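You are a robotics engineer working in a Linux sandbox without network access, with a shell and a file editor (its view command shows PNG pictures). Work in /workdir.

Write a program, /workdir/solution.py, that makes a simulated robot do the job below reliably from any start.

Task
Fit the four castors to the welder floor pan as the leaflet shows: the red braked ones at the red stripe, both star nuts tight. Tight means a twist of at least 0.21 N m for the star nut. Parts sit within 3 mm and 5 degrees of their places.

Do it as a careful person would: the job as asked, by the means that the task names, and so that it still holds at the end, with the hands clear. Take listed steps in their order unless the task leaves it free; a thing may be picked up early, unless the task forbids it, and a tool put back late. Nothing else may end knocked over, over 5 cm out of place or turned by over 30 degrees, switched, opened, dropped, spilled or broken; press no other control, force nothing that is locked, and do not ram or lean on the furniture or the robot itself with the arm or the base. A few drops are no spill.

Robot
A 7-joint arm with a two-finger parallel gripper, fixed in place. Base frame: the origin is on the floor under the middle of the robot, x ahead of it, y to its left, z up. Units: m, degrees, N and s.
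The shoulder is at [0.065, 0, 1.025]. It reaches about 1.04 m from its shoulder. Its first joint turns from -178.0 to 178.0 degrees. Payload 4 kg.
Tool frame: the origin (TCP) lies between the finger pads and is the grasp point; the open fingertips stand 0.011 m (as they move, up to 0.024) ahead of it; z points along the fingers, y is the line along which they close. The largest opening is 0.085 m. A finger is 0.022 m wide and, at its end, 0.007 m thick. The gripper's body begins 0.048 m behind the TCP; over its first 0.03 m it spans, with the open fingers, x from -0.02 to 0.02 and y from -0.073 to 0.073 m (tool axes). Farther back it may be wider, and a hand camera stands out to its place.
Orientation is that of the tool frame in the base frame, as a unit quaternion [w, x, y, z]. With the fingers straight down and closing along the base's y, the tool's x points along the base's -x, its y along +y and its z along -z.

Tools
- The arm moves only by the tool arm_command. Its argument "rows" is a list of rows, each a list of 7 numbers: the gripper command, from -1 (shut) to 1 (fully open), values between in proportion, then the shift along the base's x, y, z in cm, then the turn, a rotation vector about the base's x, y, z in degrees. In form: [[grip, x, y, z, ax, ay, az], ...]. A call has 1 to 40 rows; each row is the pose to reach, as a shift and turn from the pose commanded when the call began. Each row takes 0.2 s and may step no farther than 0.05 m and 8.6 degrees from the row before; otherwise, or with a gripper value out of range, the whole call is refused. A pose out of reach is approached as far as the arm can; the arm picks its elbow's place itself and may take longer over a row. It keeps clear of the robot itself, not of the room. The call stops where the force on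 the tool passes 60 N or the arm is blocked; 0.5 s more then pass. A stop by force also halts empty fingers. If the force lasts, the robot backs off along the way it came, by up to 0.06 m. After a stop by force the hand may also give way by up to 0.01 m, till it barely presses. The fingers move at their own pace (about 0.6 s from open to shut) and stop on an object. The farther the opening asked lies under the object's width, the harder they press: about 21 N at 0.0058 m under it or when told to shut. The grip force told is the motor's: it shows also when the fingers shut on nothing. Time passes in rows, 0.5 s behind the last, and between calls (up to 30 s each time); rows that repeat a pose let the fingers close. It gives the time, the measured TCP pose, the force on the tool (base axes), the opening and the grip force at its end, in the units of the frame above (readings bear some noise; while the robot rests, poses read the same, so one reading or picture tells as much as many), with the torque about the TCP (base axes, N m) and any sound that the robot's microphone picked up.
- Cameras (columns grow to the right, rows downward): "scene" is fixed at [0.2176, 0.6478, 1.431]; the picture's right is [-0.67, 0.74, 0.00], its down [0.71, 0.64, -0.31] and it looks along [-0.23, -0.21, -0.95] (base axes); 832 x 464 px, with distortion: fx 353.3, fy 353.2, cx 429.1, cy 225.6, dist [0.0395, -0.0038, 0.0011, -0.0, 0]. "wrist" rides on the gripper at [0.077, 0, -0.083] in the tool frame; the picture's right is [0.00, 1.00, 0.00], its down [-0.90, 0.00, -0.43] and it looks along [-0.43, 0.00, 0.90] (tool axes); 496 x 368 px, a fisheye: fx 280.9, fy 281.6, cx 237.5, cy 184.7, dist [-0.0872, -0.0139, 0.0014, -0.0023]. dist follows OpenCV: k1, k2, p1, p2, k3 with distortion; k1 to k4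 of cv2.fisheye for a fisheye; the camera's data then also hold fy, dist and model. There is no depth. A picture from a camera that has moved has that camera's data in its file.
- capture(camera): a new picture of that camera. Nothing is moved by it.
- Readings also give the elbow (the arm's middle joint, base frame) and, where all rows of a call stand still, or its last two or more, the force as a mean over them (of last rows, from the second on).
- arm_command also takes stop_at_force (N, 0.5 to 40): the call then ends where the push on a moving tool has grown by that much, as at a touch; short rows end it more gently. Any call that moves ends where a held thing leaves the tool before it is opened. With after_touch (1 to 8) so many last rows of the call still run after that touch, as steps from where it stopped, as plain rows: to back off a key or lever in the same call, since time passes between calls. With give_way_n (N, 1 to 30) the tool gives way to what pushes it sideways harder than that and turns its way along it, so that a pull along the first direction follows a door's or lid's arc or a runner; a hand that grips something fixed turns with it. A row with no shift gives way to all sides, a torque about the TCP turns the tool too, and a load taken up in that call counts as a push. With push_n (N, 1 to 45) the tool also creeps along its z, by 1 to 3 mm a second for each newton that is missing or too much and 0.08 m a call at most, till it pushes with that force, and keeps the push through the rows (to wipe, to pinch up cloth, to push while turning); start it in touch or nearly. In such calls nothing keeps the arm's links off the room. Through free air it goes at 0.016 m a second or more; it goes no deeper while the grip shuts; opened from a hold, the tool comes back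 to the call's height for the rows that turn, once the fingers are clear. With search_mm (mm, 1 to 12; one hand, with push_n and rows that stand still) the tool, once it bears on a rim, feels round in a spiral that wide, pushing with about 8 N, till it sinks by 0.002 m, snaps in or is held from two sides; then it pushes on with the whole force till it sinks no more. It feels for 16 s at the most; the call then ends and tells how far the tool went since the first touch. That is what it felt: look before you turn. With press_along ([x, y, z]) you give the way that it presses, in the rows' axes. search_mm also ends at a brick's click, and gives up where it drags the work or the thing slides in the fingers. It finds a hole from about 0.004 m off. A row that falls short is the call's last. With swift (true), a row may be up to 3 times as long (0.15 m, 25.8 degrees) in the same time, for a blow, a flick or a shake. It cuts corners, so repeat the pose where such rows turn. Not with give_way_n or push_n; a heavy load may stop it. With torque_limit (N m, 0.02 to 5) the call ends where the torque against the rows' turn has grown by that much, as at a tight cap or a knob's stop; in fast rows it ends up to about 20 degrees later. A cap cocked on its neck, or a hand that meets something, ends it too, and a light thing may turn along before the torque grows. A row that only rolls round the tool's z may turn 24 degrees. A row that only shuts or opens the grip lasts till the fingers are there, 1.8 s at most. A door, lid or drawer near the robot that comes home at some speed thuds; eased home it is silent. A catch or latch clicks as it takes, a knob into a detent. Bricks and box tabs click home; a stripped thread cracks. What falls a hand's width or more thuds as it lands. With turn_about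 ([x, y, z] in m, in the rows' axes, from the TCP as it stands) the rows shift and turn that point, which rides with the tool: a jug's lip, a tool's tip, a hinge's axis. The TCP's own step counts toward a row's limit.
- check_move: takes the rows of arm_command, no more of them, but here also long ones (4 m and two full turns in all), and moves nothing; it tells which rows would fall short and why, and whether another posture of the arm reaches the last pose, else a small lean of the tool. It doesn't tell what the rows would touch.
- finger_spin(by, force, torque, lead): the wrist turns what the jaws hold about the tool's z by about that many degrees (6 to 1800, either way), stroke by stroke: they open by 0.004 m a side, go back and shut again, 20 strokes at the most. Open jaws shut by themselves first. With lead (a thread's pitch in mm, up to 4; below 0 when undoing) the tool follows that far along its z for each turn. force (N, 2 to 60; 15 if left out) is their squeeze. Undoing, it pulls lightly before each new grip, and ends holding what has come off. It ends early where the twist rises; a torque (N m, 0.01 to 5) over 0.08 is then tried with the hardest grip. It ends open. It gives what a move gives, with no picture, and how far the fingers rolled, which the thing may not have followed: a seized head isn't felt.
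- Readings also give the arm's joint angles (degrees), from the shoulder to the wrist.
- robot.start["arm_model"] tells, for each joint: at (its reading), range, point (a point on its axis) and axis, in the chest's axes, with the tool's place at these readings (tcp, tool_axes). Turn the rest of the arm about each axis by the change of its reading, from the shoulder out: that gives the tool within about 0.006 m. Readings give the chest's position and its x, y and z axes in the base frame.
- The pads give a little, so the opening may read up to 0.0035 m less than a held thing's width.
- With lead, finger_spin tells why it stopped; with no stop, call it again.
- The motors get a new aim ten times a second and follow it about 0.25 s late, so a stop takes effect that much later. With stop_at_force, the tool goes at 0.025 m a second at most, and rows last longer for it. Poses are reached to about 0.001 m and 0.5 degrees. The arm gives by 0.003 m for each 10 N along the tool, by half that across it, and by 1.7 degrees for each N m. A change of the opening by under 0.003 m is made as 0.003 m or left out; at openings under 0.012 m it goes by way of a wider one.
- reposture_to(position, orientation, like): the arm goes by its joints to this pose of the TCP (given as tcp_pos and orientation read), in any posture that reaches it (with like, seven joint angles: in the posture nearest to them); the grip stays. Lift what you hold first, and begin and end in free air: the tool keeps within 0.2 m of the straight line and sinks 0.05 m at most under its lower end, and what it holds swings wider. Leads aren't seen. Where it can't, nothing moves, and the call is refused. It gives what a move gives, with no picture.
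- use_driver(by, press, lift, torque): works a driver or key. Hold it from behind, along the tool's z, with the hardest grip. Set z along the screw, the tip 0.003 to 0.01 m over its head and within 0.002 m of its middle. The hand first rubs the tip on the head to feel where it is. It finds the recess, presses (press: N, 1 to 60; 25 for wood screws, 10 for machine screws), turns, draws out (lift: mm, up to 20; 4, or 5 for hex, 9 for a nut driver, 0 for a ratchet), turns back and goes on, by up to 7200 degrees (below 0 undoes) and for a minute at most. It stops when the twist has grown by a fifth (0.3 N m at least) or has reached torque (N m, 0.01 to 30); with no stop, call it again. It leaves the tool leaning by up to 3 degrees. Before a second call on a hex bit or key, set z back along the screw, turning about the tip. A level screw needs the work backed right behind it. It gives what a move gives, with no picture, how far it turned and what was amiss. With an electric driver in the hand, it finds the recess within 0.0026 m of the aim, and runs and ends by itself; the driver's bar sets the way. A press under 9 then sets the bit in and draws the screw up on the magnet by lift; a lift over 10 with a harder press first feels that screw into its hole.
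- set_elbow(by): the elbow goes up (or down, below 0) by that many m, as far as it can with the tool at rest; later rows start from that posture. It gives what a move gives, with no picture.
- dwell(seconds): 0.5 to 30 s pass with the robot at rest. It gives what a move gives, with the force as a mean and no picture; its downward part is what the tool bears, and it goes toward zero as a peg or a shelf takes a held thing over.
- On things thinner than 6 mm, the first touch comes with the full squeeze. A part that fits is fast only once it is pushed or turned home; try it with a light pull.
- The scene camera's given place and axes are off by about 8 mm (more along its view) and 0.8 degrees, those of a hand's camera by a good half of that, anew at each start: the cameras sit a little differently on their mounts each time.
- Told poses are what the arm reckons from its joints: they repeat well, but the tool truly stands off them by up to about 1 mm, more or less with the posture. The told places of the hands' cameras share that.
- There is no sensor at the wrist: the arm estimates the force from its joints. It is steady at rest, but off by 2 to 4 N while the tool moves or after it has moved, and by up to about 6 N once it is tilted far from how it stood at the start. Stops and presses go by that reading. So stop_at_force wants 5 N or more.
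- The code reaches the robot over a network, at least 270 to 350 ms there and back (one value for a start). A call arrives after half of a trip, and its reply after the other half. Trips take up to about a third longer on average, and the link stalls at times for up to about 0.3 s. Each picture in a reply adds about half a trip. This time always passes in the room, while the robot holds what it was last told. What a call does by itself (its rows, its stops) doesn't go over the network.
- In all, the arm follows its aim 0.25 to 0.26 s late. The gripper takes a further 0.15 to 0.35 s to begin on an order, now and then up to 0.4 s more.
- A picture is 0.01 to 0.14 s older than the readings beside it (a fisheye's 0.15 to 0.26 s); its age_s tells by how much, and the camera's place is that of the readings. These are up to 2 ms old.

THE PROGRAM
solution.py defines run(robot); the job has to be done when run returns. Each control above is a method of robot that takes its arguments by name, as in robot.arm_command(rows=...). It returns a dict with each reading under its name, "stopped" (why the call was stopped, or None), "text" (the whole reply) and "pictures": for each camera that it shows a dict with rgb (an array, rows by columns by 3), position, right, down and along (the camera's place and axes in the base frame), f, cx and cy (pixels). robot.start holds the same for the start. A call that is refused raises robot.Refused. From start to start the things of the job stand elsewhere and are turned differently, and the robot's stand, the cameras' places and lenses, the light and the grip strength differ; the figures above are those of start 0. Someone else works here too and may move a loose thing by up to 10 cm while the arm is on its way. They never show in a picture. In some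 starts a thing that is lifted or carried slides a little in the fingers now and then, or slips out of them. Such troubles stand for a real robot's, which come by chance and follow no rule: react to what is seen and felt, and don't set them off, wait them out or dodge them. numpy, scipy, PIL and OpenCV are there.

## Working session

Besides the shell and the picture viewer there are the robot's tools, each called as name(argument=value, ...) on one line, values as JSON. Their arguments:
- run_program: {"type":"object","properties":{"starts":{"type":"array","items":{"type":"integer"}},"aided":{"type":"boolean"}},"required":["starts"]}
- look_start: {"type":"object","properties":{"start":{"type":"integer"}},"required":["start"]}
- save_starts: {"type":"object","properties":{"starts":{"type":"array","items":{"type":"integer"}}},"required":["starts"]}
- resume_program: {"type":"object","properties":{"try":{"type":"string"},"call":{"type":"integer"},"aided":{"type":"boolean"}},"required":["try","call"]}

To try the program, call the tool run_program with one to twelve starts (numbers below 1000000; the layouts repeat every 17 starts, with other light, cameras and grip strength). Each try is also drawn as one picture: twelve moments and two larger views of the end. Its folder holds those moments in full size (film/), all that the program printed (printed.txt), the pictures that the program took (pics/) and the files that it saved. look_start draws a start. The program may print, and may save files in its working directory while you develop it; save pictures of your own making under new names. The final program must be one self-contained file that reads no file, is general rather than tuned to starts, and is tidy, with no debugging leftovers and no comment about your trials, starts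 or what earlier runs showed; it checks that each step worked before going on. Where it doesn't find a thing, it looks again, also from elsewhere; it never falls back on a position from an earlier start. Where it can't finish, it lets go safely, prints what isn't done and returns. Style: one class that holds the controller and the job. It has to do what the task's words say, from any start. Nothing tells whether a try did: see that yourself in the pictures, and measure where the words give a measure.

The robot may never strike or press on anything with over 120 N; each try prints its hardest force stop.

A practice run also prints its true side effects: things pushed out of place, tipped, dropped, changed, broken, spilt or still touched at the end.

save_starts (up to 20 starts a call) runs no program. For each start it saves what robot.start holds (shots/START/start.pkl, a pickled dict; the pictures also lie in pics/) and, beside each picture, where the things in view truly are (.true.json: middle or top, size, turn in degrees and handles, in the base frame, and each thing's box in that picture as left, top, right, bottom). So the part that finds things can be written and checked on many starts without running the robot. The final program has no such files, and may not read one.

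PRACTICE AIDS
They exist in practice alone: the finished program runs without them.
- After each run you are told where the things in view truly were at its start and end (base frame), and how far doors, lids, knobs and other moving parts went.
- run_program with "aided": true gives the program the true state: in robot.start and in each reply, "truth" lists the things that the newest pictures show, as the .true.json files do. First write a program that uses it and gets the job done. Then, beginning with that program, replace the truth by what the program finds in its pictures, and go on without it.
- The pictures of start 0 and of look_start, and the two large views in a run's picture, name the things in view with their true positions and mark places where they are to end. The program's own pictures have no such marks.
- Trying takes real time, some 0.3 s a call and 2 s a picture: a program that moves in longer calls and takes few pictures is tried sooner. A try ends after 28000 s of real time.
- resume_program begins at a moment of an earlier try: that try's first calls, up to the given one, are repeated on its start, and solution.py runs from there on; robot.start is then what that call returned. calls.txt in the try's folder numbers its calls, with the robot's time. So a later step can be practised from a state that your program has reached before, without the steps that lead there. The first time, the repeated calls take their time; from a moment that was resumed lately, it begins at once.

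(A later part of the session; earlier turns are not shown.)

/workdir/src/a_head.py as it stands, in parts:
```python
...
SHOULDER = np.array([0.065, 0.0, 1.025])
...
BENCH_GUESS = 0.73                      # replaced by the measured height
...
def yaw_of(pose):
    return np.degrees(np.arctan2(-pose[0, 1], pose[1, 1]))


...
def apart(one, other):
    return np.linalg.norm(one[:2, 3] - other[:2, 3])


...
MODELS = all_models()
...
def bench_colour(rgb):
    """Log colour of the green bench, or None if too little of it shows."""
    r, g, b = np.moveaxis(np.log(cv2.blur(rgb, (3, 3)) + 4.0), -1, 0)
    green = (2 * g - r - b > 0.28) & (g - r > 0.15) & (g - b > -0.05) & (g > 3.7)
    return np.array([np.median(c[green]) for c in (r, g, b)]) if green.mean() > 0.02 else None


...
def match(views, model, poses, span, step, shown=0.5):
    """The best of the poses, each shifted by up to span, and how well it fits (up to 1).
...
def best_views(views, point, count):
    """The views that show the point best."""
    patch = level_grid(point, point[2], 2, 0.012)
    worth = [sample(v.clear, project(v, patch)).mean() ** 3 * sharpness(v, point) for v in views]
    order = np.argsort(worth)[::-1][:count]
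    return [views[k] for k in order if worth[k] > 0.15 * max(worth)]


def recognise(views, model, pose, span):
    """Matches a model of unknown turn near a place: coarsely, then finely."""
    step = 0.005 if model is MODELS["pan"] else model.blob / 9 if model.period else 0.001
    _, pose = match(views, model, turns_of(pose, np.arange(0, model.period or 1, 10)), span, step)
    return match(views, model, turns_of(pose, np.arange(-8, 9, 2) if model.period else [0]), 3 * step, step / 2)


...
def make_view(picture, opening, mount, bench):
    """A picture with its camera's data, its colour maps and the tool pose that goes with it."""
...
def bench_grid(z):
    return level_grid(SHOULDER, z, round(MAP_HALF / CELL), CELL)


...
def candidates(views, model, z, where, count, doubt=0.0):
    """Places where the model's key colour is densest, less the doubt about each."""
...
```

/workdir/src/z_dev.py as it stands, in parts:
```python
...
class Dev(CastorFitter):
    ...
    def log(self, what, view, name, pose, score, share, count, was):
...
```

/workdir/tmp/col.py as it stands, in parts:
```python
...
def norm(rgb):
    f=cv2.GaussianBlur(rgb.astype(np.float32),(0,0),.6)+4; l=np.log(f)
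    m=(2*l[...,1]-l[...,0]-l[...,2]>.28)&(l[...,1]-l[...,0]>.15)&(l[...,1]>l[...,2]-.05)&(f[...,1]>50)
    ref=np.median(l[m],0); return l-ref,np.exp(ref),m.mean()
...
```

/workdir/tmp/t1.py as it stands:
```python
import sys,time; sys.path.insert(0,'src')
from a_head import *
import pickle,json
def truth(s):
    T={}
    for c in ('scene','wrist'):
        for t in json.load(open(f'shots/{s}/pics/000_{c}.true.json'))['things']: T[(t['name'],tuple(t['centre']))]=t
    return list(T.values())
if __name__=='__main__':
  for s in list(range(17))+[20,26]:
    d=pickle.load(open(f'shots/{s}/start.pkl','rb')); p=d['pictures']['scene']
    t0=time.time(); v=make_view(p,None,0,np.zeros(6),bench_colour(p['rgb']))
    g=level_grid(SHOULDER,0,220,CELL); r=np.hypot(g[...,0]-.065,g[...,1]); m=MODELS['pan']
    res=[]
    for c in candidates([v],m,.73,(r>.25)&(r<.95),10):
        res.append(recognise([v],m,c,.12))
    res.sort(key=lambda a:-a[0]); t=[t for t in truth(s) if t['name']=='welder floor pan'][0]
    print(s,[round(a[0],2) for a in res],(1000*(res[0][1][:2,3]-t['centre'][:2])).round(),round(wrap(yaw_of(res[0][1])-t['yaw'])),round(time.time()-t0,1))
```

View /workdir/tmp/m.png

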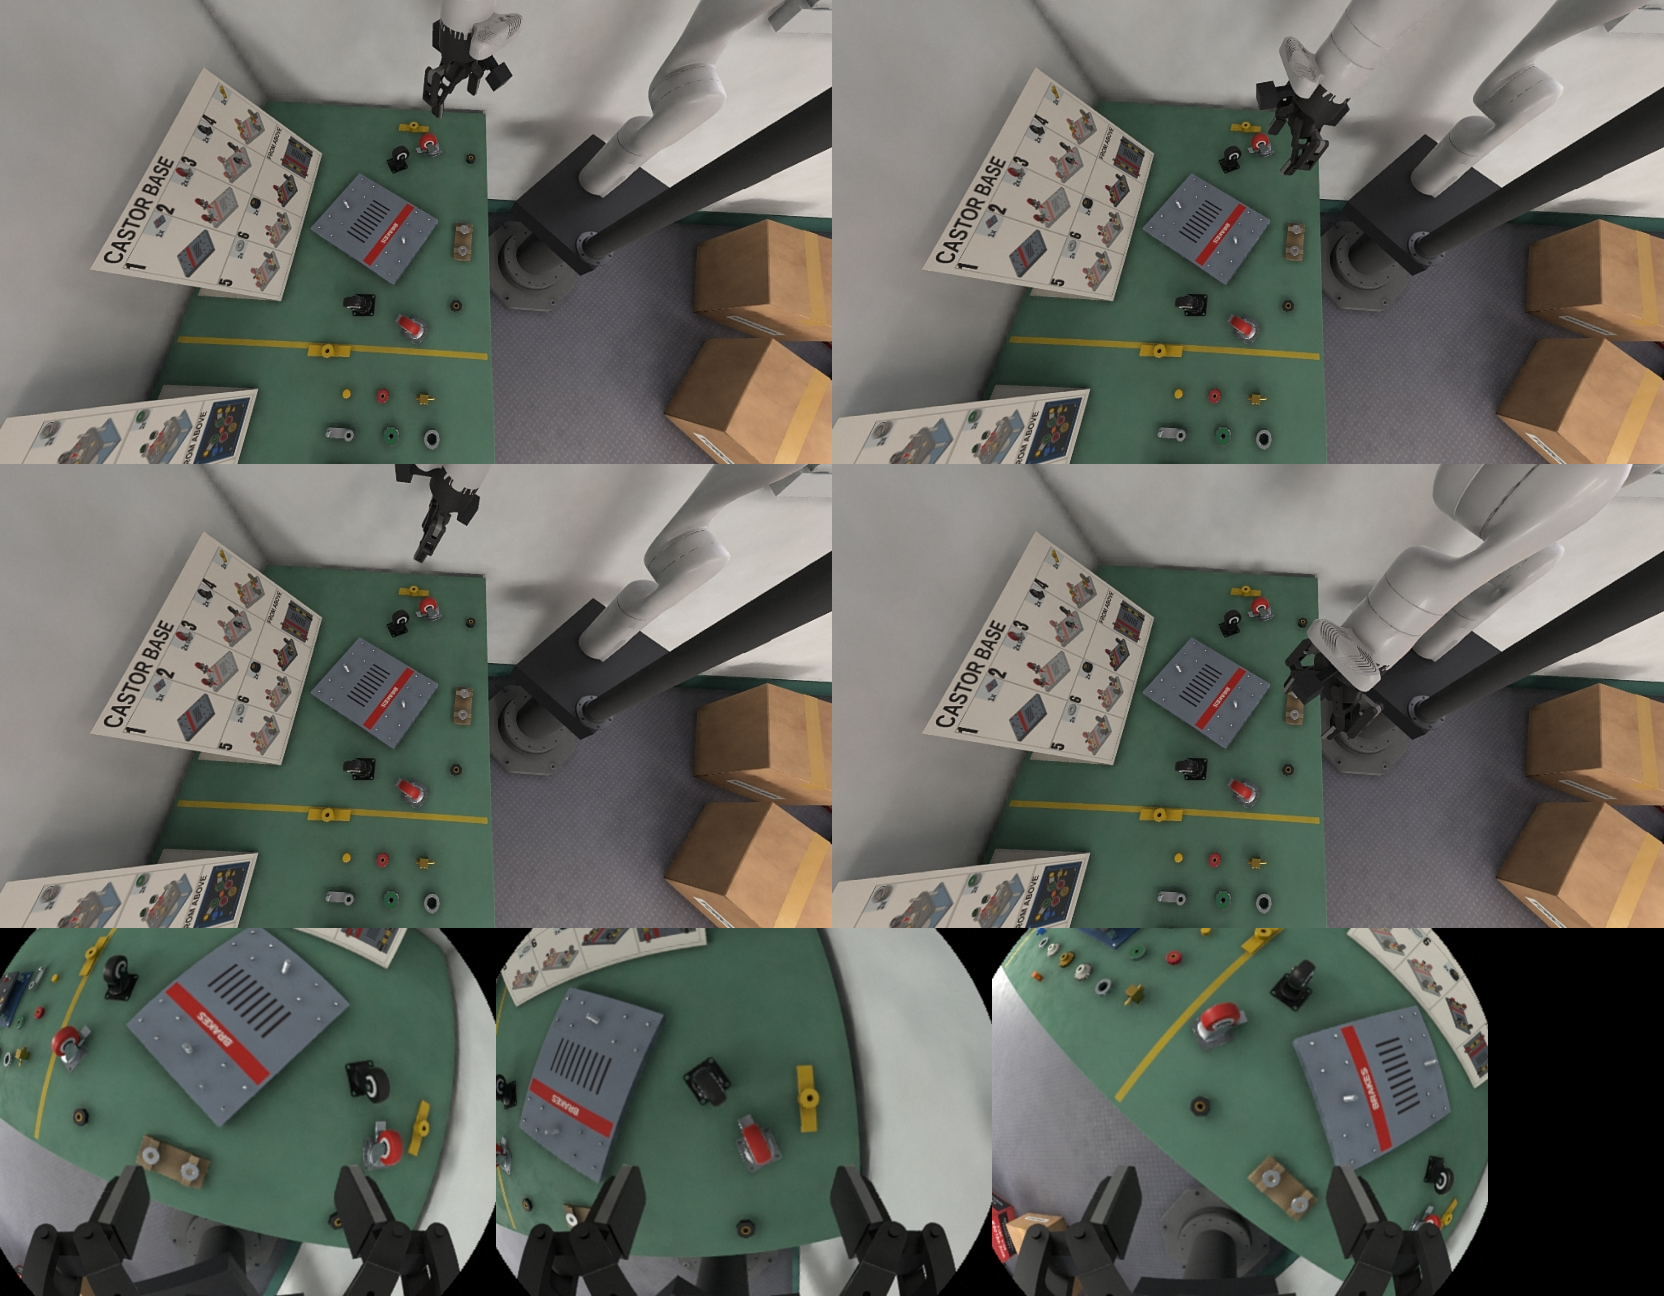

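```bash
cd /workdir && export OMP_NUM_THREADS=1 OPENBLAS_NUM_THREADS=1 && cat > tmp/t70.py <<'E'
from off import *
import glob
def load(path):
    pic=json.load(open(path+'.json')); pic['rgb']=cv2.imread(path+'.png')[...,::-1].copy(); return pic
def view(path):
    pic=load(path); b=bench_colour(pic['rgb'])
    return make_view(pic,0.085,np.zeros(6),b if b is not None else np.log([80.,115,100]))
def spot(views,verbose=True):
    distance = np.linalg.norm(bench_grid(0)[..., :2] - SHOULDER[:2], axis=-1)
    for guess in candidates(views, MODELS["pan"], BENCH_GUESS, (distance > 0.25) & (distance < 0.95), 10):
        score, pose = recognise(best_views(views, guess[:3, 3], 2), MODELS["pan"], guess, 0.12)
        if verbose: print(guess[:3,3].round(3), round(score,3), pose[:3,3].round(3), round(yaw_of(pose)))
if __name__=='__main__':
    d='/workdir/runs/034_start73/pics/'
    print(open(d+'001_scene.json').read()[:500])
    spot([view(d+'001_scene')])
    print(); spot([view(d+'006_wrist'),view(d+'007_scene')])
E
cd tmp && python t70.py; grep -n "^\(2[0-9][0-9]\|1[6-9][0-9]\) " ../runs/034_start75/calls.txt | awk '$2>560 && $2<600' | cut -c1-150; ls ../runs/034_start75/ | head -5; ls ../runs/034_start75/film
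```

```text
{"position": [0.0531, 0.6472, 1.4313], "right": [-0.6579, -0.7531, 0.0], "down": [-0.6925, 0.6049, -0.3932], "along": [0.2961, -0.2587, -0.9195], "f": 279.8, "cx": 429.1, "cy": 225.6, "fy": 279.8, "dist": [0.0395, -0.0038, 0.0011, -0.0, 0], "model": "radial", "age_s": 0.029}
[0.495 0.265 0.73 ] 0.028 [0.63 0.13 0.73] 22
[0.305 0.62  0.73 ] 0.706 [0.37 0.56 0.73] 16
[0.345 0.48  0.73 ] 0.706 [0.37 0.56 0.73] 16
[0.11 0.65 0.73] -0.22 [0.24 0.62 0.73] 138
[0.05 0.78 0.73] 0.002 [-0.082  0.915  0.73 ] 28
[0.7   0.625 0.73 ] 0.255 [0.772 0.692 0.73 ] 100
[-0.49  -0.005  0.73 ] 0.09 [-0.61  -0.022  0.73 ] 58

[0.475 0.255 0.73 ] 0.009 [0.36 0.12 0.73] 118
[0.335 0.455 0.73 ] 0.717 [0.36  0.543 0.73 ] 16
[0.295 0.6   0.73 ] 0.717 [0.36  0.542 0.73 ] 16
[0.105 0.655 0.73 ] -0.189 [0.238 0.61  0.73 ] 142
[0.705 0.625 0.73 ] 0.256 [0.768 0.69  0.73 ] 102
[0.055 0.75  0.73 ] -0.113 [-0.08   0.885  0.73 ] -138
[0.64  0.605 0.73 ] 0.312 [0.68  0.672 0.73 ] 110
[0.05 0.78 0.73] 0.02 [-0.082  0.915  0.73 ] 28
[-0.49  -0.005  0.73 ] 0.091 [-0.608 -0.02   0.73 ] 58
230:230 560.1 s arm_command
231:231 561.9 s arm_command
232:232 562.2 s capture
233:233 565.8 s arm_command
234:234 568.0 s arm_command
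235:235 569.4 s arm_command
236:236 569.8 s capture
237:237 571.6 s arm_command
238:238 574.5 s arm_command
239:239 575.7 s arm_command
240:240 576.9 s arm_command
241:241 578.2 s arm_command
242:242 580.1 s arm_command
243:243 581.3 s arm_command
244:244 581.7 s capture
245:245 583.9 s arm_command
246:246 586.4 s arm_command
247:247 587.7 s arm_command
248:248 588.0 s capture
249:249 594.3 s arm_command
250:250 596.0 s arm_command
251:251 596.3 s capture
252:252 598.6 s arm_command
253:253 599.0 s capture
calls.txt
film
film.png
insp024.pkl
insp029.pkl
00_0s.png
01_29s.png
02_90s.png
03_158s.png
04_221s.png
05_388s.png
06_601s.png
07_828s.png
08_1078s.png
09_1337s.png
10_1564s.png
11_1829s.png
```

```bash
cd /workdir/tmp && export OMP_NUM_THREADS=1 OPENBLAS_NUM_THREADS=1 && ls ../shots/100 ../shots/100/pics && cat > t71.py <<'E'
from t70 import *
import sys
from multiprocessing import Pool
def one(s):
    path=s
    v=view(path)
    distance = np.linalg.norm(bench_grid(0)[..., :2] - SHOULDER[:2], axis=-1)
    out=[]
    for guess in candidates([v], MODELS["pan"], BENCH_GUESS, (distance > 0.25) & (distance < 0.95), 10):
        score, pose = recognise([v], MODELS["pan"], guess, 0.12)
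        out.append((score,pose))
    out.sort(key=lambda e:-e[0])
    best=out[0]; other=[s for s,p in out if apart(p,best[1])>0.04]
    return path, best[0], max(other+[-1])
paths=sorted(glob.glob('/workdir/shots/*/pics/000_scene.png'))+sorted(glob.glob('/workdir/runs/034*/pics/000_scene.png'))
with Pool(2) as p: res=p.map(one,[x[:-4] for x in paths])
res.sort(key=lambda r:r[1])
for r in res[:14]: print(r[0].split('/')[3], round(r[1],2), round(r[2],2))
print('median',np.median([r[1] for r in res]),'worst false',sorted(round(r[2],2) for r in res)[-6:])
E
time python t71.py
```

```text
../shots/100:
pics
start.pkl

../shots/100/pics:
000_scene.json
000_scene.png
000_scene.true.json
000_wrist.json
000_wrist.png
000_wrist.true.json
131 0.64 0.6
034_start64 0.65 0.29
158 0.7 0.25
034_start73 0.71 0.26
151 0.72 0.26
102 0.72 0.25
126 0.72 0.25
108 0.73 0.47
110 0.73 0.29
103 0.73 0.45
034_start72 0.73 0.32
153 0.74 0.34
034_start68 0.76 0.33
12 0.76 0.48
median 0.8252849635376562 worst false [0.57, 0.58, 0.59, 0.59, 0.6, 0.6]
real	7m41.989s
user	14m38.453s
sys	0m5.517s
```

```bash
cd /workdir && ls runs/034_start75/pics | sed -n '/^2[2-9]/p' | grep png | head -30; python - <<'E'
import glob,json
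for f in sorted(glob.glob('/workdir/runs/034_start75/pics/*wrist.json')):
    n=int(f.split('/')[-1].split('_')[0])
    if 280<n<330: print(n, json.load(open(f))['position'])
E
```

```text
220_wrist.png
223_wrist.png
227_wrist.png
231_wrist.png
234_wrist.png
260_wrist.png
264_wrist.png
267_wrist.png
272_wrist.png
280_wrist.png
284_wrist.png
287_wrist.png
289_wrist.png
294_wrist.png
298_wrist.png
284 [0.4712, 0.4924, 0.9038]
287 [0.4384, 0.4565, 1.0284]
289 [0.2742, 0.4244, 1.0294]
294 [0.341, 0.6448, 1.0394]
298 [0.5117, 0.5414, 1.0391]
301 [0.4032, 0.5531, 1.06]
303 [0.4797, 0.3666, 1.0604]
305 [0.1855, 0.6225, 1.0602]
309 [0.1329, 0.6292, 0.9749]
319 [0.1142, 0.628, 0.9113]
327 [0.1114, 0.6262, 0.8574]
```

```bash
cd /workdir/tmp && export OMP_NUM_THREADS=1 OPENBLAS_NUM_THREADS=1 && cat > t72.py <<'E'
from t70 import *
rows=[]
for p in ('/workdir/runs/034_start73/pics/001_scene','/workdir/runs/034_start64/pics/000_scene','/workdir/shots/131/pics/000_scene'):
    v=view(p)
    m=np.dstack([v.maps['red'],v.maps['green'],v.maps['grey']])*255
    rows.append(np.hstack([v.rgb,m.astype(np.uint8)]))
cv2.imwrite('m.png',np.vstack(rows)[...,::-1])
ims=[cv2.imread(f'/workdir/runs/034_start75/pics/{n}_wrist.png') for n in (264,267,272,280,284,287,289,294)]
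cv2.imwrite('m2.png',np.vstack([np.hstack(ims[:4]),np.hstack(ims[4:])]))
E
python t72.py
```

```text
(no output)
```

View /workdir/tmp/m.png

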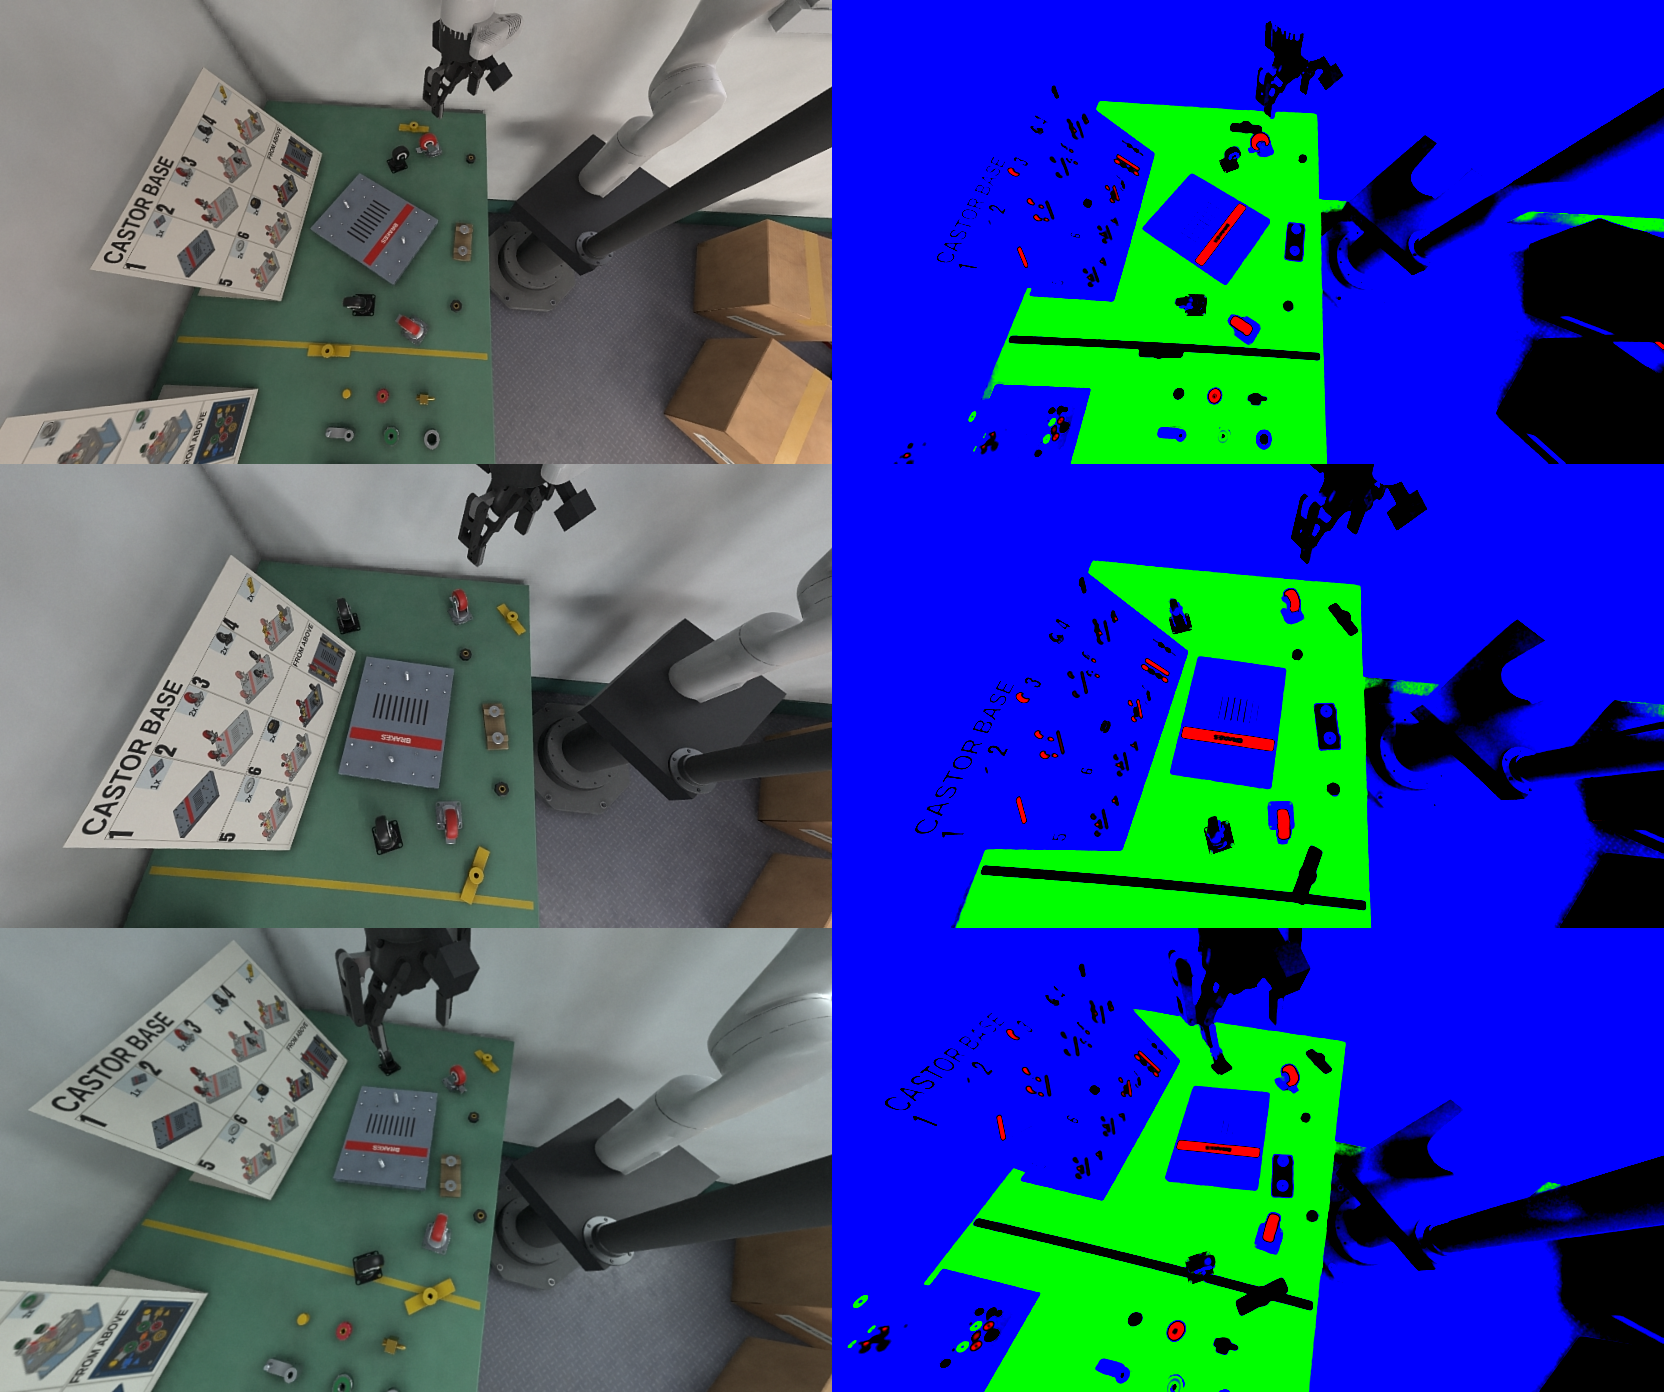

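View /workdir/tmp/m2.png

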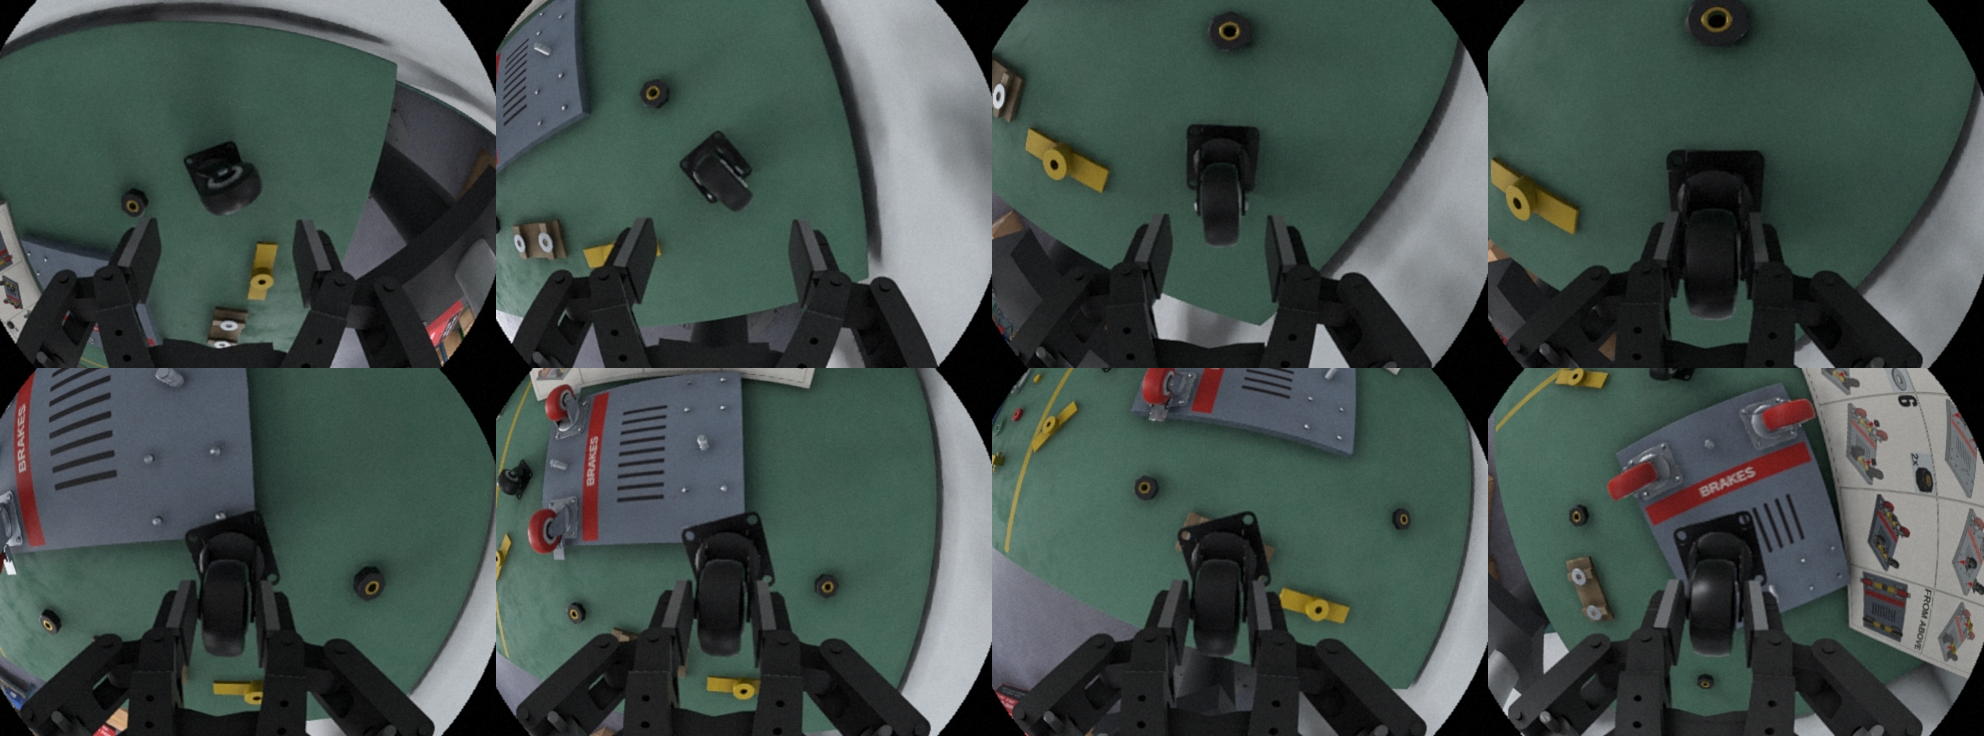

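```bash
cd /workdir && python - <<'E'
import glob,re
n=0; runs=set(); out=[]
for f in sorted(glob.glob('runs/0[2-3]*/log.txt')):
    runs.add(f); prev=None
    for l in open(f):
        m=re.match(r'\s+\d+ t(\d+) hold (\S+) .*sh ([\d.]+).* d \[(.*?)\] (\S+) err \[(.*?)\]',l)
        if m:
            e=[float(x) for x in m.group(6).split()]; d=[float(x) for x in m.group(4).split()]; n+=1
            if abs(e[2])>5 or abs(d[2])>3: out.append((f.split('/')[1],m.group(1),m.group(2),m.group(3),d,m.group(5),e))
print(len(runs),n)
for o in out: print(*o)
E
grep -h "held thing left" runs/0[2-3]*/log.txt | grep -c stop:
```

```text
55 635
024_start46 340 braked 0.85 [0.6, 0.3, -4.4] 0.0 [0.8, 2.2, 3.0]
024_start52 328 braked 0.82 [-0.0, 0.1, -3.1] 1.3 [-0.7, -1.4, -0.3]
024_start52 389 braked 0.67 [-0.2, 0.1, -6.3] -0.0 [-0.7, -0.7, -0.5]
027_start43 623 plain 0.74 [-0.0, -0.4, -4.1] -0.4 [-0.4, 0.4, -2.2]
027_start46 399 braked 0.79 [-0.1, -0.0, -3.8] -1.1 [0.8, 1.3, 1.7]
027_start46 406 braked 0.68 [-0.0, 0.1, -4.4] 0.2 [0.2, 1.4, 1.6]
027_start47 1202 plain 0.80 [-0.0, -0.1, -3.4] -0.2 [-1.4, 0.0, -2.2]
027_start52 400 braked 0.66 [0.3, 0.1, -4.4] -1.0 [-0.8, -1.0, -3.6]
027_start52 663 plain 0.93 [1.2, 1.0, -7.4] 1.5 [-0.3, -2.0, -3.2]
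028_start60 106 braked 0.70 [0.0, 0.2, -7.2] -0.3 [0.8, 0.0, 0.4]
028_start60 1256 plain 0.90 [2.7, -3.9, -5.0] 0.5 [1.3, 0.8, 0.8]
028_start60 1323 plain 0.83 [-0.1, -0.0, -3.3] 0.5 [1.6, -0.6, -0.9]
028_start62 603 plain 0.75 [0.7, -0.2, -3.1] -0.7 [-0.1, -0.7, -2.7]
028_start62 665 plain 0.06 [0.0, -0.1, -0.0] -0.1 [2.9, -14.9, 5.9]
028_start63 199 plain 0.78 [0.1, 0.1, -3.1] -0.0 [1.5, -1.2, -1.3]
028_start64 370 plain 0.84 [-0.3, -0.7, -4.8] 0.7 [-0.3, 0.8, -2.7]
028_start65 168 braked 0.61 [-0.0, 0.1, -7.0] -0.1 [-0.2, 0.9, -1.4]
028_start65 232 plain 0.75 [0.2, -0.3, -3.5] 0.2 [0.2, 0.9, -1.9]
028_start65 292 plain 0.88 [-0.3, -0.0, -4.7] 0.4 [-1.8, 0.6, -3.6]
029_start50 1047 plain 0.80 [0.5, -0.3, -7.8] 0.3 [-0.9, 1.9, -1.5]
034_start60 364 plain 0.67 [-0.5, -0.4, -6.2] -0.5 [2.8, 0.2, -0.0]
034_start64 198 braked 0.63 [-0.2, -0.1, -5.6] -0.2 [0.1, 0.8, 1.5]
034_start66 161 braked 0.37 [0.0, 0.1, -8.0] 1.3 [5.0, -10.0, -6.2]
034_start67 295 plain 0.77 [-0.1, -0.1, -3.5] -2.0 [-0.1, -0.8, 0.0]
034_start68 121 braked 0.66 [-0.1, -0.3, -3.4] 0.1 [-0.6, -1.9, -2.6]
034_start68 180 braked 0.28 [-0.3, 0.3, -7.4] 2.7 [9.0, 4.1, -4.6]
034_start71 179 braked 0.19 [-0.1, 0.1, -7.8] -0.2 [2.2, 2.2, 12.6]
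034_start72 105 braked 0.73 [0.1, -0.0, -6.2] 0.2 [-0.1, 1.2, 0.2]
034_start73 377 plain 0.62 [0.0, -0.0, -6.1] 0.2 [0.1, -2.4, -2.4]
034_start74 399 plain 0.80 [-0.2, -0.0, -3.5] 0.0 [-0.1, -1.6, -1.4]
034_start75 588 plain 0.33 [-0.1, -0.3, 0.5] 15.4 [3.8, 7.9, 24.2]
034_start75 637 plain 0.58 [0.1, -0.6, -4.6] 0.4 [-2.1, 7.2, 21.1]
034_start75 675 plain 0.56 [-0.5, -0.6, -7.5] 2.3 [-0.1, 0.4, -0.4]
034_start75 739 plain 0.81 [0.8, -0.1, -4.6] -1.0 [-0.0, -1.0, -0.8]
16
```

```bash
cd /workdir && for a in "66 t161" "68 t180" "71 t179"; do set -- $a; echo == $1; grep -B2 -A7 " $2 hold" runs/034_start$1/log.txt | sed 's/ n [0-9.]* / /' | cut -c1-110; done; cat tmp/t61.py | head -30
```

```text
== 66
  9 t137 measure braked sc 0.767 sh 0.74 d [-0.  -0.1 -0. ] -1.2 err [-0.  -1.1  0.5]
  10 t149 grasp braked sc 0.050 sh 0.62 d [-0.1 -0.2 -0. ] 0.2 err [-0.1 -1.3  0.5]
  11 t161 hold braked sc 0.167 sh 0.37 d [ 0.   0.1 -8. ] 1.3 err [  5.  -10.   -6.2]
braked castor cost 0.8 lean 5 twists -95 -30 
  12 t187 measure braked sc 0.777 sh 0.67 d [ 0.7 -1.2 -0. ] -1.9 err [-0.3 -1.2  0.5]
  13 t198 grasp braked sc 0.030 sh 0.78 d [ 0.1  0.  -0. ] -0.3 err [-0.2 -1.2  0.5]
  14 t211 hold braked sc 0.645 sh 0.64 d [ 0.2  0.3 -0. ] -0.3 err [-0.1 -0.7  0.1]
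  15 t211 pan pan sc 0.869 sh 0.96 d [ 0.4 -0.1 -0.5] 0.0 err [ 0.3 -0.8  0.5]
  16 t219 hold braked sc 0.682 sh 0.68 d [-0.  0. -0.] -0.0 err [-0.3 -0.6  0.7]
  17 t219 pan pan sc 0.852 sh 0.93 d [-0.1  0.1  0.3] -0.0 err [ 0.2 -0.7  0.8]
== 68
  9 t152 measure braked sc 0.755 sh 0.74 d [ 0.5 -0.2 -0. ] 1.2 err [-0.5 -1.2  1. ]
  10 t164 grasp braked sc 0.050 sh 0.72 d [-0.5  1.  -0. ] -0.4 err [-0.  -1.2  1. ]
  11 t180 hold braked sc 0.138 sh 0.28 d [-0.3  0.3 -7.4] 2.7 err [ 9.   4.1 -4.6]
braked castor cost 0.0 lean 0 twists -47 -25 
  12 t205 measure braked sc 0.795 sh 0.80 d [ 0.2  1.1 -0. ] -0.7 err [-0.8 -0.9  1. ]
  13 t216 grasp braked sc 0.030 sh 0.68 d [-0.2  0.1  0. ] 0.0 err [-0.1 -1.8  1. ]
  14 t222 hold braked sc 0.519 sh 0.52 d [ 0.3  0.4 -0. ] 0.6 err [-0.5 -1.5  0.7]
  15 t222 pan pan sc 0.876 sh 0.98 d [ 0.   0.1 -0.3] 0.0 err [ 0.7 -1.4  1.1]
  16 t229 hold braked sc 0.685 sh 0.69 d [ 0.1 -0.1  0.1] 0.7 err [ 0.4 -0.8  0.7]
  17 t229 pan pan sc 0.873 sh 0.98 d [-0.   0.1  0.1] -0.0 err [ 0.6 -1.3  1.2]
== 71
  9 t153 measure braked sc 0.778 sh 0.81 d [ 0.5 -1.1 -0. ] 0.5 err [1.5 1.9 2.3]
  10 t165 grasp braked sc 0.030 sh 0.70 d [-0.1  0.5 -0. ] 0.2 err [1.4 2.4 2.3]
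  11 t179 hold braked sc 0.227 sh 0.19 d [-0.1  0.1 -7.8] -0.2 err [ 2.2  2.2 12.6]
braked castor cost 3.3 lean 30 twists -46 -43 
  12 t199 measure braked sc 0.813 sh 0.78 d [-0.3  1.1  0. ] 0.5 err [1.7 2.1 2.3]
  13 t210 grasp braked sc 0.033 sh 0.81 d [ 0.3  0.7 -0. ] -0.2 err [1.9 1.8 1.3]
  14 t217 hold braked sc 0.733 sh 1.00 d [-0.2 -0.  -1.4] 0.4 err [1.4 1.9 0.8]
  15 t217 pan pan sc 0.553 sh 0.98 d [-0.3 -0.8  0.6] -0.0 err [1.2 1.4 2.5]
  16 t221 hold braked sc 0.889 sh 0.89 d [-0.1  0.   0.1] 0.2 err [1.3 1.6 1.5]
  17 t221 pan pan sc 0.539 sh 0.98 d [-0.1  0.3  0.4] -0.1 err [1.1 1.8 3. ]
from t57 import *
def pic(v,m,pose,label,k=3,size=(490,330)):
    im=cv2.resize(np.clip(255*(v.rgb/190.)**0.7,0,255).astype(np.uint8),None,fx=k,fy=k,interpolation=cv2.INTER_CUBIC)
    f=S.find_edges(v,m,pose,2.5); e=np.abs(S.edge_errors(f,pose))/f.weights
    p,_,_=S.edge_points(v,m,pose); px=(S.project(v,S.place(pose,p))+.5)*k-.5
    for x,y in px: cv2.circle(im,(int(round(x)),int(round(y))),0,(255,0,255),-1)
    for (x,y),o in zip((f.pixels+.5)*k-.5,e): cv2.circle(im,(int(round(x)),int(round(y))),1,(0,255,0) if o<.8 else (255,160,0),-1)
    c=px.mean(0)-(0,50*(m.height>.05)); im=cv2.getRectSubPix(im,size,(float(round(c[0]))-.5,float(round(c[1]))-.5)); cv2.putText(im,label,(4,14),0,0.5,(255,255,0),1); return im
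if __name__=='__main__':
  ims=[]
  for a in sys.argv[1:]:
    d,_=loadv(a); v=revive2(d['view'],d['mount']); m=S.MODELS[d['name']]
    ims+=[pic(v,m,d['was'],a+' was'),pic(v,m,d['pose'],a+' fit')]
  sheet(ims,2)
```

```bash
cd /workdir && c(){ echo "== $1"; grep -B$3 -A$4 "SETBACK $2" runs/034_start$1/log.txt | grep -v "^stock" | sed 's/ n [0-9.]* / /' | cut -c1-120; }; c 71 453 2 5; c 67 462 5 6; c 74 553 5 6; c 60 654 2 5; c 67 862 1 4; grep -B2 -A5 "star nut is not" runs/034_start73/log.txt | grep -v ^stock | sed 's/ n [0-9.]* / /'| cut -c1-120; grep -h TURNED runs/034*/log.txt | cut -c1-100
```

```text
== 71
clamp bar cost 1.9 lean 0 twists -41 20 
  39 t442 measure clamp  sc 0.873 sh 0.85 d [ 0.9 -0.2 -0. ] -0.3 err [2.6 1.4 1.3]
SETBACK 453 the fingers missed the clamp bar
  40 t478 pan pan sc 0.830 sh 0.98 d [-0.4  0.2 -0.3] -0.0 err [1.  2.3 2.4]
clamp bar cost 1.2 lean 0 twists 18 -25 
  41 t499 measure clamp  sc 0.787 sh 0.93 d [-0.8 -0.3  0. ] -0.9 err [0.9 2.6 1.3]
  42 t507 grasp clamp  sc 0.026 sh 0.77 d [-0.2 -0.7  0. ] 0.1 err [0.7 1.9 1.3]
== 67
  41 t439 hold clamp  sc 0.820 sh 0.82 d [ 0.  -0.1 -0.2] -0.0 err [-0.5 -0.9  0.2]
  42 t439 pan pan sc 0.818 sh 0.99 d [ 0.  -0.2  0.4] 0.0 err [-1.  -1.   1.2]
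clamp bar down: height -0.4 end 0.0 True
  43 t462 pan pan sc 0.832 sh 0.97 d [-0.1 -0.1 -0.2] 0.0 err [-1.1 -1.1  0.9]
  44 t462 sits clamp  sc 0.646 sh 0.73 d [ 0.2 -0.2 -0. ] 5.6 err [-0.6 -1.4  0.4]
SETBACK 462 the clamp bar does not sit in its place
  45 t488 pan pan sc 0.781 sh 0.99 d [-0.5  0.2 -0.1] -0.1 err [-1.6 -1.   0.9]
  46 t514 pan pan sc 0.651 sh 1.00 d [0.5 0.1 0.8] 0.1 err [-1.  -0.9  1.7]
  47 t514 sits clamp  sc 0.676 sh 0.81 d [ 0.3  0.  -0. ] 5.6 err [-0.5 -1.   1.2]
INSPECT 48 t531 clamp  sc 0.49 askew True tilt 0 foot 18 err [-1.4 -1.2 -3.5] true tilt 0
INSPECT 49 t563 clamp  sc 0.49 askew True tilt 2 foot 18 err [-1.2 -0.8 -2.2] true tilt 0
== 74
  48 t528 hold clamp  sc 0.793 sh 0.79 d [ 0.1  0.  -0.3] 0.0 err [ 0.3 -1.1  0.3]
  49 t528 pan pan sc 0.704 sh 0.98 d [ 0.2  0.1 -0. ] 0.0 err [-0.  -1.   1.7]
clamp bar down: height -1.3 end 0.0 True
  50 t553 pan pan sc 0.785 sh 0.98 d [-0.4 -0.4 -0. ] -0.0 err [-0.4 -1.3  1.7]
  51 t553 sits clamp  sc 0.660 sh 0.79 d [ 0.2  0.3 -0. ] 3.1 err [-0.7 -1.3  1.2]
SETBACK 553 the clamp bar does not sit in its place
  52 t577 pan pan sc 0.766 sh 1.00 d [-0.1  0.2 -0.8] -0.1 err [-0.5 -1.1  0.9]
  53 t604 pan pan sc 0.801 sh 1.00 d [ 0.3 -0.1  0.5] 0.1 err [-0.2 -1.2  1.4]
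  54 t604 sits clamp  sc 0.717 sh 0.88 d [ 0.1  0.4 -0. ] 3.0 err [-0.5 -1.2  0.9]
INSPECT 55 t625 clamp  sc 0.51 askew True tilt 2 foot 20 err [ 1.  -0.8 -0.6] true tilt 0
INSPECT 56 t657 clamp  sc 0.50 askew True tilt 2 foot 20 err [ 0.  -1.2 -0.9] true tilt 0
== 60
star nut cost 1.3 lean 0 twists -46 16 
  68 t643 measure star n sc 0.694 sh 0.95 d [ 0.1 -0.  -0. ] -0.0 err [1.6 1.  2.3]
SETBACK 654 the fingers missed the star nut
  69 t676 pan pan sc 0.800 sh 0.98 d [-0.1  0.2 -0.8] -0.1 err [1.8 0.6 2. ]
star nut cost 1.2 lean 0 twists 6 46 
  70 t698 measure star n sc 0.747 sh 0.97 d [ 0.3  0.3 -0. ] 0.0 err [1.8 0.3 2.3]
  71 t709 grasp star n sc 0.028 sh 0.91 d [ 0.   0.4 -0. ] 0.0 err [1.8 0.7 1.3]
== 67
  75 t862 sits washer sc 0.604 sh 0.82 d [ 0.5  0.  -0. ] 0.0 err [-1.2 -0.2  1. ]
SETBACK 862 no washer can be reached
  76 t893 pan pan sc 0.843 sh 0.99 d [-0.4  0.1  0.2] -0.1 err [-1.4 -0.9  1.2]
washer cost 4.2 lean 0 twists -8 34 
  77 t913 measure washer sc 0.783 sh 0.94 d [ 0.4 -0.4 -0. ] -0.0 err [-0.9 -0.7  1. ]
star nut cost 1.4 lean 0 twists -44 -9 
  83 t1064 measure star n sc -0.243 sh 0.00 d [-10. -10.   0.] -0.0 err [-90.5 -52.    1.2]
SETBACK 1064 the star nut is not where it was
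  84 t1084 pan pan sc 0.825 sh 0.99 d [-0.2 -0.3 -0.3] -0.0 err [-0.6 -1.6  0.9]
star nut cost 1.4 lean 0 twists -36 -39 
  85 t1104 measure star n sc 0.767 sh 0.97 d [ 0.6  0.4 -0. ] -0.0 err [ 0.1 -1.6  1.2]
  86 t1116 grasp star n sc 0.028 sh 0.83 d [-0.1 -0.7 -0. ] 0.0 err [-0.1 -1.2  0.2]
TURNED 50 [0.05 0.06 0.03 0.06 0.05 0.49 0.49]
TURNED 50 [ 0.02  0.03  0.01 -0.03  0.18  0.43  0.61]
TURNED 49 [ 0.02 -0.07 -0.03  0.12  0.24  0.42]
TURNED 50 [-0.04  0.11 -0.02  0.07  0.16  0.43  0.28]
TURNED 50 [ 0.07 -0.03 -0.02 -0.01  0.16  0.27  0.26]
TURNED 51 [ 0.02  0.05 -0.02 -0.01  0.07  0.21  0.42  0.37]
TURNED 50 [ 0.03 -0.2  -0.03  0.02  0.11  0.33  0.22]
TURNED 50 [-0.03 -0.05  0.02  0.    0.07  0.31  0.42]
TURNED 50 [ 0.18 -0.   -0.06 -0.03  0.16  0.33  0.33]
TURNED 50 [ 0.   -0.08  0.01 -0.06  0.2   0.42  0.49]
TURNED 51 [ 0.02 -0.02 -0.02 -0.01  0.11  0.38  0.16  0.28]
TURNED 50 [-0.11 -0.01 -0.01  0.01  0.11  0.23  0.45]
TURNED 50 [ 0.02  0.04 -0.06 -0.02  0.15  0.28  0.27]
TURNED 52 [ 0.03 -0.04  0.07 -0.07  0.01  0.28  0.16  0.21  0.29]
TURNED 59 [-0.01  0.   -0.02  0.05  0.15  0.18  0.12  0.18  0.2   0.16  0.04  0.13
TURNED 59 [0.02 0.1  0.01 0.11 0.11 0.19 0.09 0.07 0.07 0.1  0.24 0.2  0.   0.04
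TURNED 50 [-0.04  0.02  0.    0.    0.17  0.4   0.3 ]
TURNED 50 [ 0.06 -0.02  0.01  0.04  0.17  0.27  0.32]
TURNED 50 [-0.02 -0.04 -0.03  0.    0.03  0.42  0.22]
TURNED 53 [ 0.08 -0.02 -0.01 -0.03  0.12  0.29 -0.06  0.11  0.16  0.24]
TURNED 50 [-0.03 -0.1  -0.05  0.01  0.18  0.41  0.3 ]
TURNED 50 [ 0.04 -0.02 -0.03 -0.05  0.09  0.44  0.43]
TURNED 50 [-0.02  0.07 -0.01  0.06  0.2   0.35  0.4 ]
TURNED 50 [ 0.04  0.13  0.04 -0.01  0.11  0.4   0.32]
```

```bash
cd /workdir && grep -A2 "TURNED 5[2-9]" runs/034*/log.txt | grep -v "pan pan\|sits" | cut -c1-170; for s in 60 62 64 66 67 68 71 72 73 74 75 120; do echo -n "$s: "; grep -h "strokes:" runs/034_start$s/log.txt | tr '\n' ' '; grep -h -o "TURNED [0-9]*" runs/034_start$s/log.txt | tr '\n' ' '; echo; done; ls runs/034_start68; cat runs/034_start68/printed.txt | head; tail -3 runs/034_start68/calls.txt | cut -c1-300
```

```text
runs/034_start68/log.txt:TURNED 52 [ 0.03 -0.04  0.07 -0.07  0.01  0.28  0.16  0.21  0.29]
--
runs/034_start71/log.txt:TURNED 59 [-0.01  0.   -0.02  0.05  0.15  0.18  0.12  0.18  0.2   0.16  0.04  0.13
runs/034_start71/log.txt-  0.23  0.19  0.22  0.27]
--
runs/034_start71/log.txt:TURNED 59 [0.02 0.1  0.01 0.11 0.11 0.19 0.09 0.07 0.07 0.1  0.24 0.2  0.   0.04
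runs/034_start71/log.txt- 0.13 0.29]
--
runs/034_start73/log.txt:TURNED 53 [ 0.08 -0.02 -0.01 -0.03  0.12  0.29 -0.06  0.11  0.16  0.24]
60: strokes: cost 3.0 lean 0 twist 0 strokes: cost 2.2 lean 15 twist -15 TURNED 49 TURNED 50 
62: strokes: cost 1.3 lean 0 twist 38 strokes: cost 3.1 lean 0 twist 38 TURNED 50 TURNED 51 
64: strokes: cost 1.2 lean 0 twist 0 strokes: cost 1.3 lean 0 twist 0 TURNED 50 TURNED 50 
66: strokes: cost 1.2 lean 0 twist 0 strokes: cost 1.3 lean 0 twist -23 TURNED 50 TURNED 50 
67: strokes: cost 3.2 lean 0 twist 45 strokes: cost 1.7 lean 0 twist 60 TURNED 51 TURNED 50 
68: strokes: cost 1.2 lean 0 twist 0 strokes: cost 1.2 lean 0 twist 0 TURNED 50 TURNED 52 
71: strokes: cost 1.2 lean 0 twist 0 strokes: cost 3.0 lean 15 twist -22 TURNED 59 TURNED 59 
72: strokes: cost 1.2 lean 0 twist 0 strokes: cost 1.2 lean 0 twist -15 TURNED 50 TURNED 50 
73: strokes: cost 1.3 lean 0 twist 37 strokes: cost 1.3 lean 0 twist 22 TURNED 50 TURNED 53 
74: strokes: cost 3.0 lean 0 twist 0 strokes: cost 1.2 lean 0 twist 0 TURNED 50 TURNED 50 
75: strokes: cost 1.2 lean 0 twist 0 strokes: cost 1.9 lean 0 twist -45 TURNED 50 TURNED 50 
120: strokes: cost 1.2 lean 0 twist 0 strokes: cost 1.2 lean 0 twist 0 TURNED 50 TURNED 50 
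calls.txt
film
film.png
log.txt
pics
printed.txt
solution.py
survey.pkl
v001.pkl
v002.pkl
v003.pkl
v004.pkl
v005.pkl
v006.pkl
v007.pkl
v008.pkl
v009.pkl
v010.pkl
v011.pkl
v012.pkl
v013.pkl
v014.pkl
v015.pkl
v016.pkl
v017.pkl
v018.pkl
v019.pkl
v020.pkl
v021.pkl
v022.pkl
v023.pkl
v024.pkl
v025.pkl
v026.pkl
v027.pkl
v028.pkl
v029.pkl
v030.pkl
v031.pkl
v032.pkl
v033.pkl
v034.pkl
v035.pkl
v036.pkl
v037.pkl
v038.pkl
v039.pkl
v040.pkl
v041.pkl
v042.pkl
v043.pkl
v044.pkl
v045.pkl
v046.pkl
v047.pkl
v048.pkl
v049.pkl
v050.pkl
v051.pkl
v052.pkl
v053.pkl
v054.pkl
v055.pkl
v056.pkl
v057.pkl
v058.pkl
v059.pkl
v060.pkl
v061.pkl
v062.pkl
v063.pkl
v064.pkl
v065.pkl
v066.pkl
v067.pkl
v068.pkl
v069.pkl
v070.pkl
v071.pkl
v072.pkl
v073.pkl
v074.pkl
v075.pkl
v076.pkl
v077.pkl
v078.pkl
v079.pkl
v080.pkl
v081.pkl
v082.pkl
v083.pkl
v084.pkl
v085.pkl
v086.pkl
v087.pkl
v088.pkl
v089.pkl
v090.pkl
v091.pkl
v092.pkl
v093.pkl
v094.pkl
v095.pkl
v096.pkl
v097.pkl
v098.pkl
v099.pkl
v100.pkl
v101.pkl
v102.pkl
v103.pkl
DONE
601 1362.0 s capture
602 1364.1 s arm_command
603 1365.3 s arm_command
```

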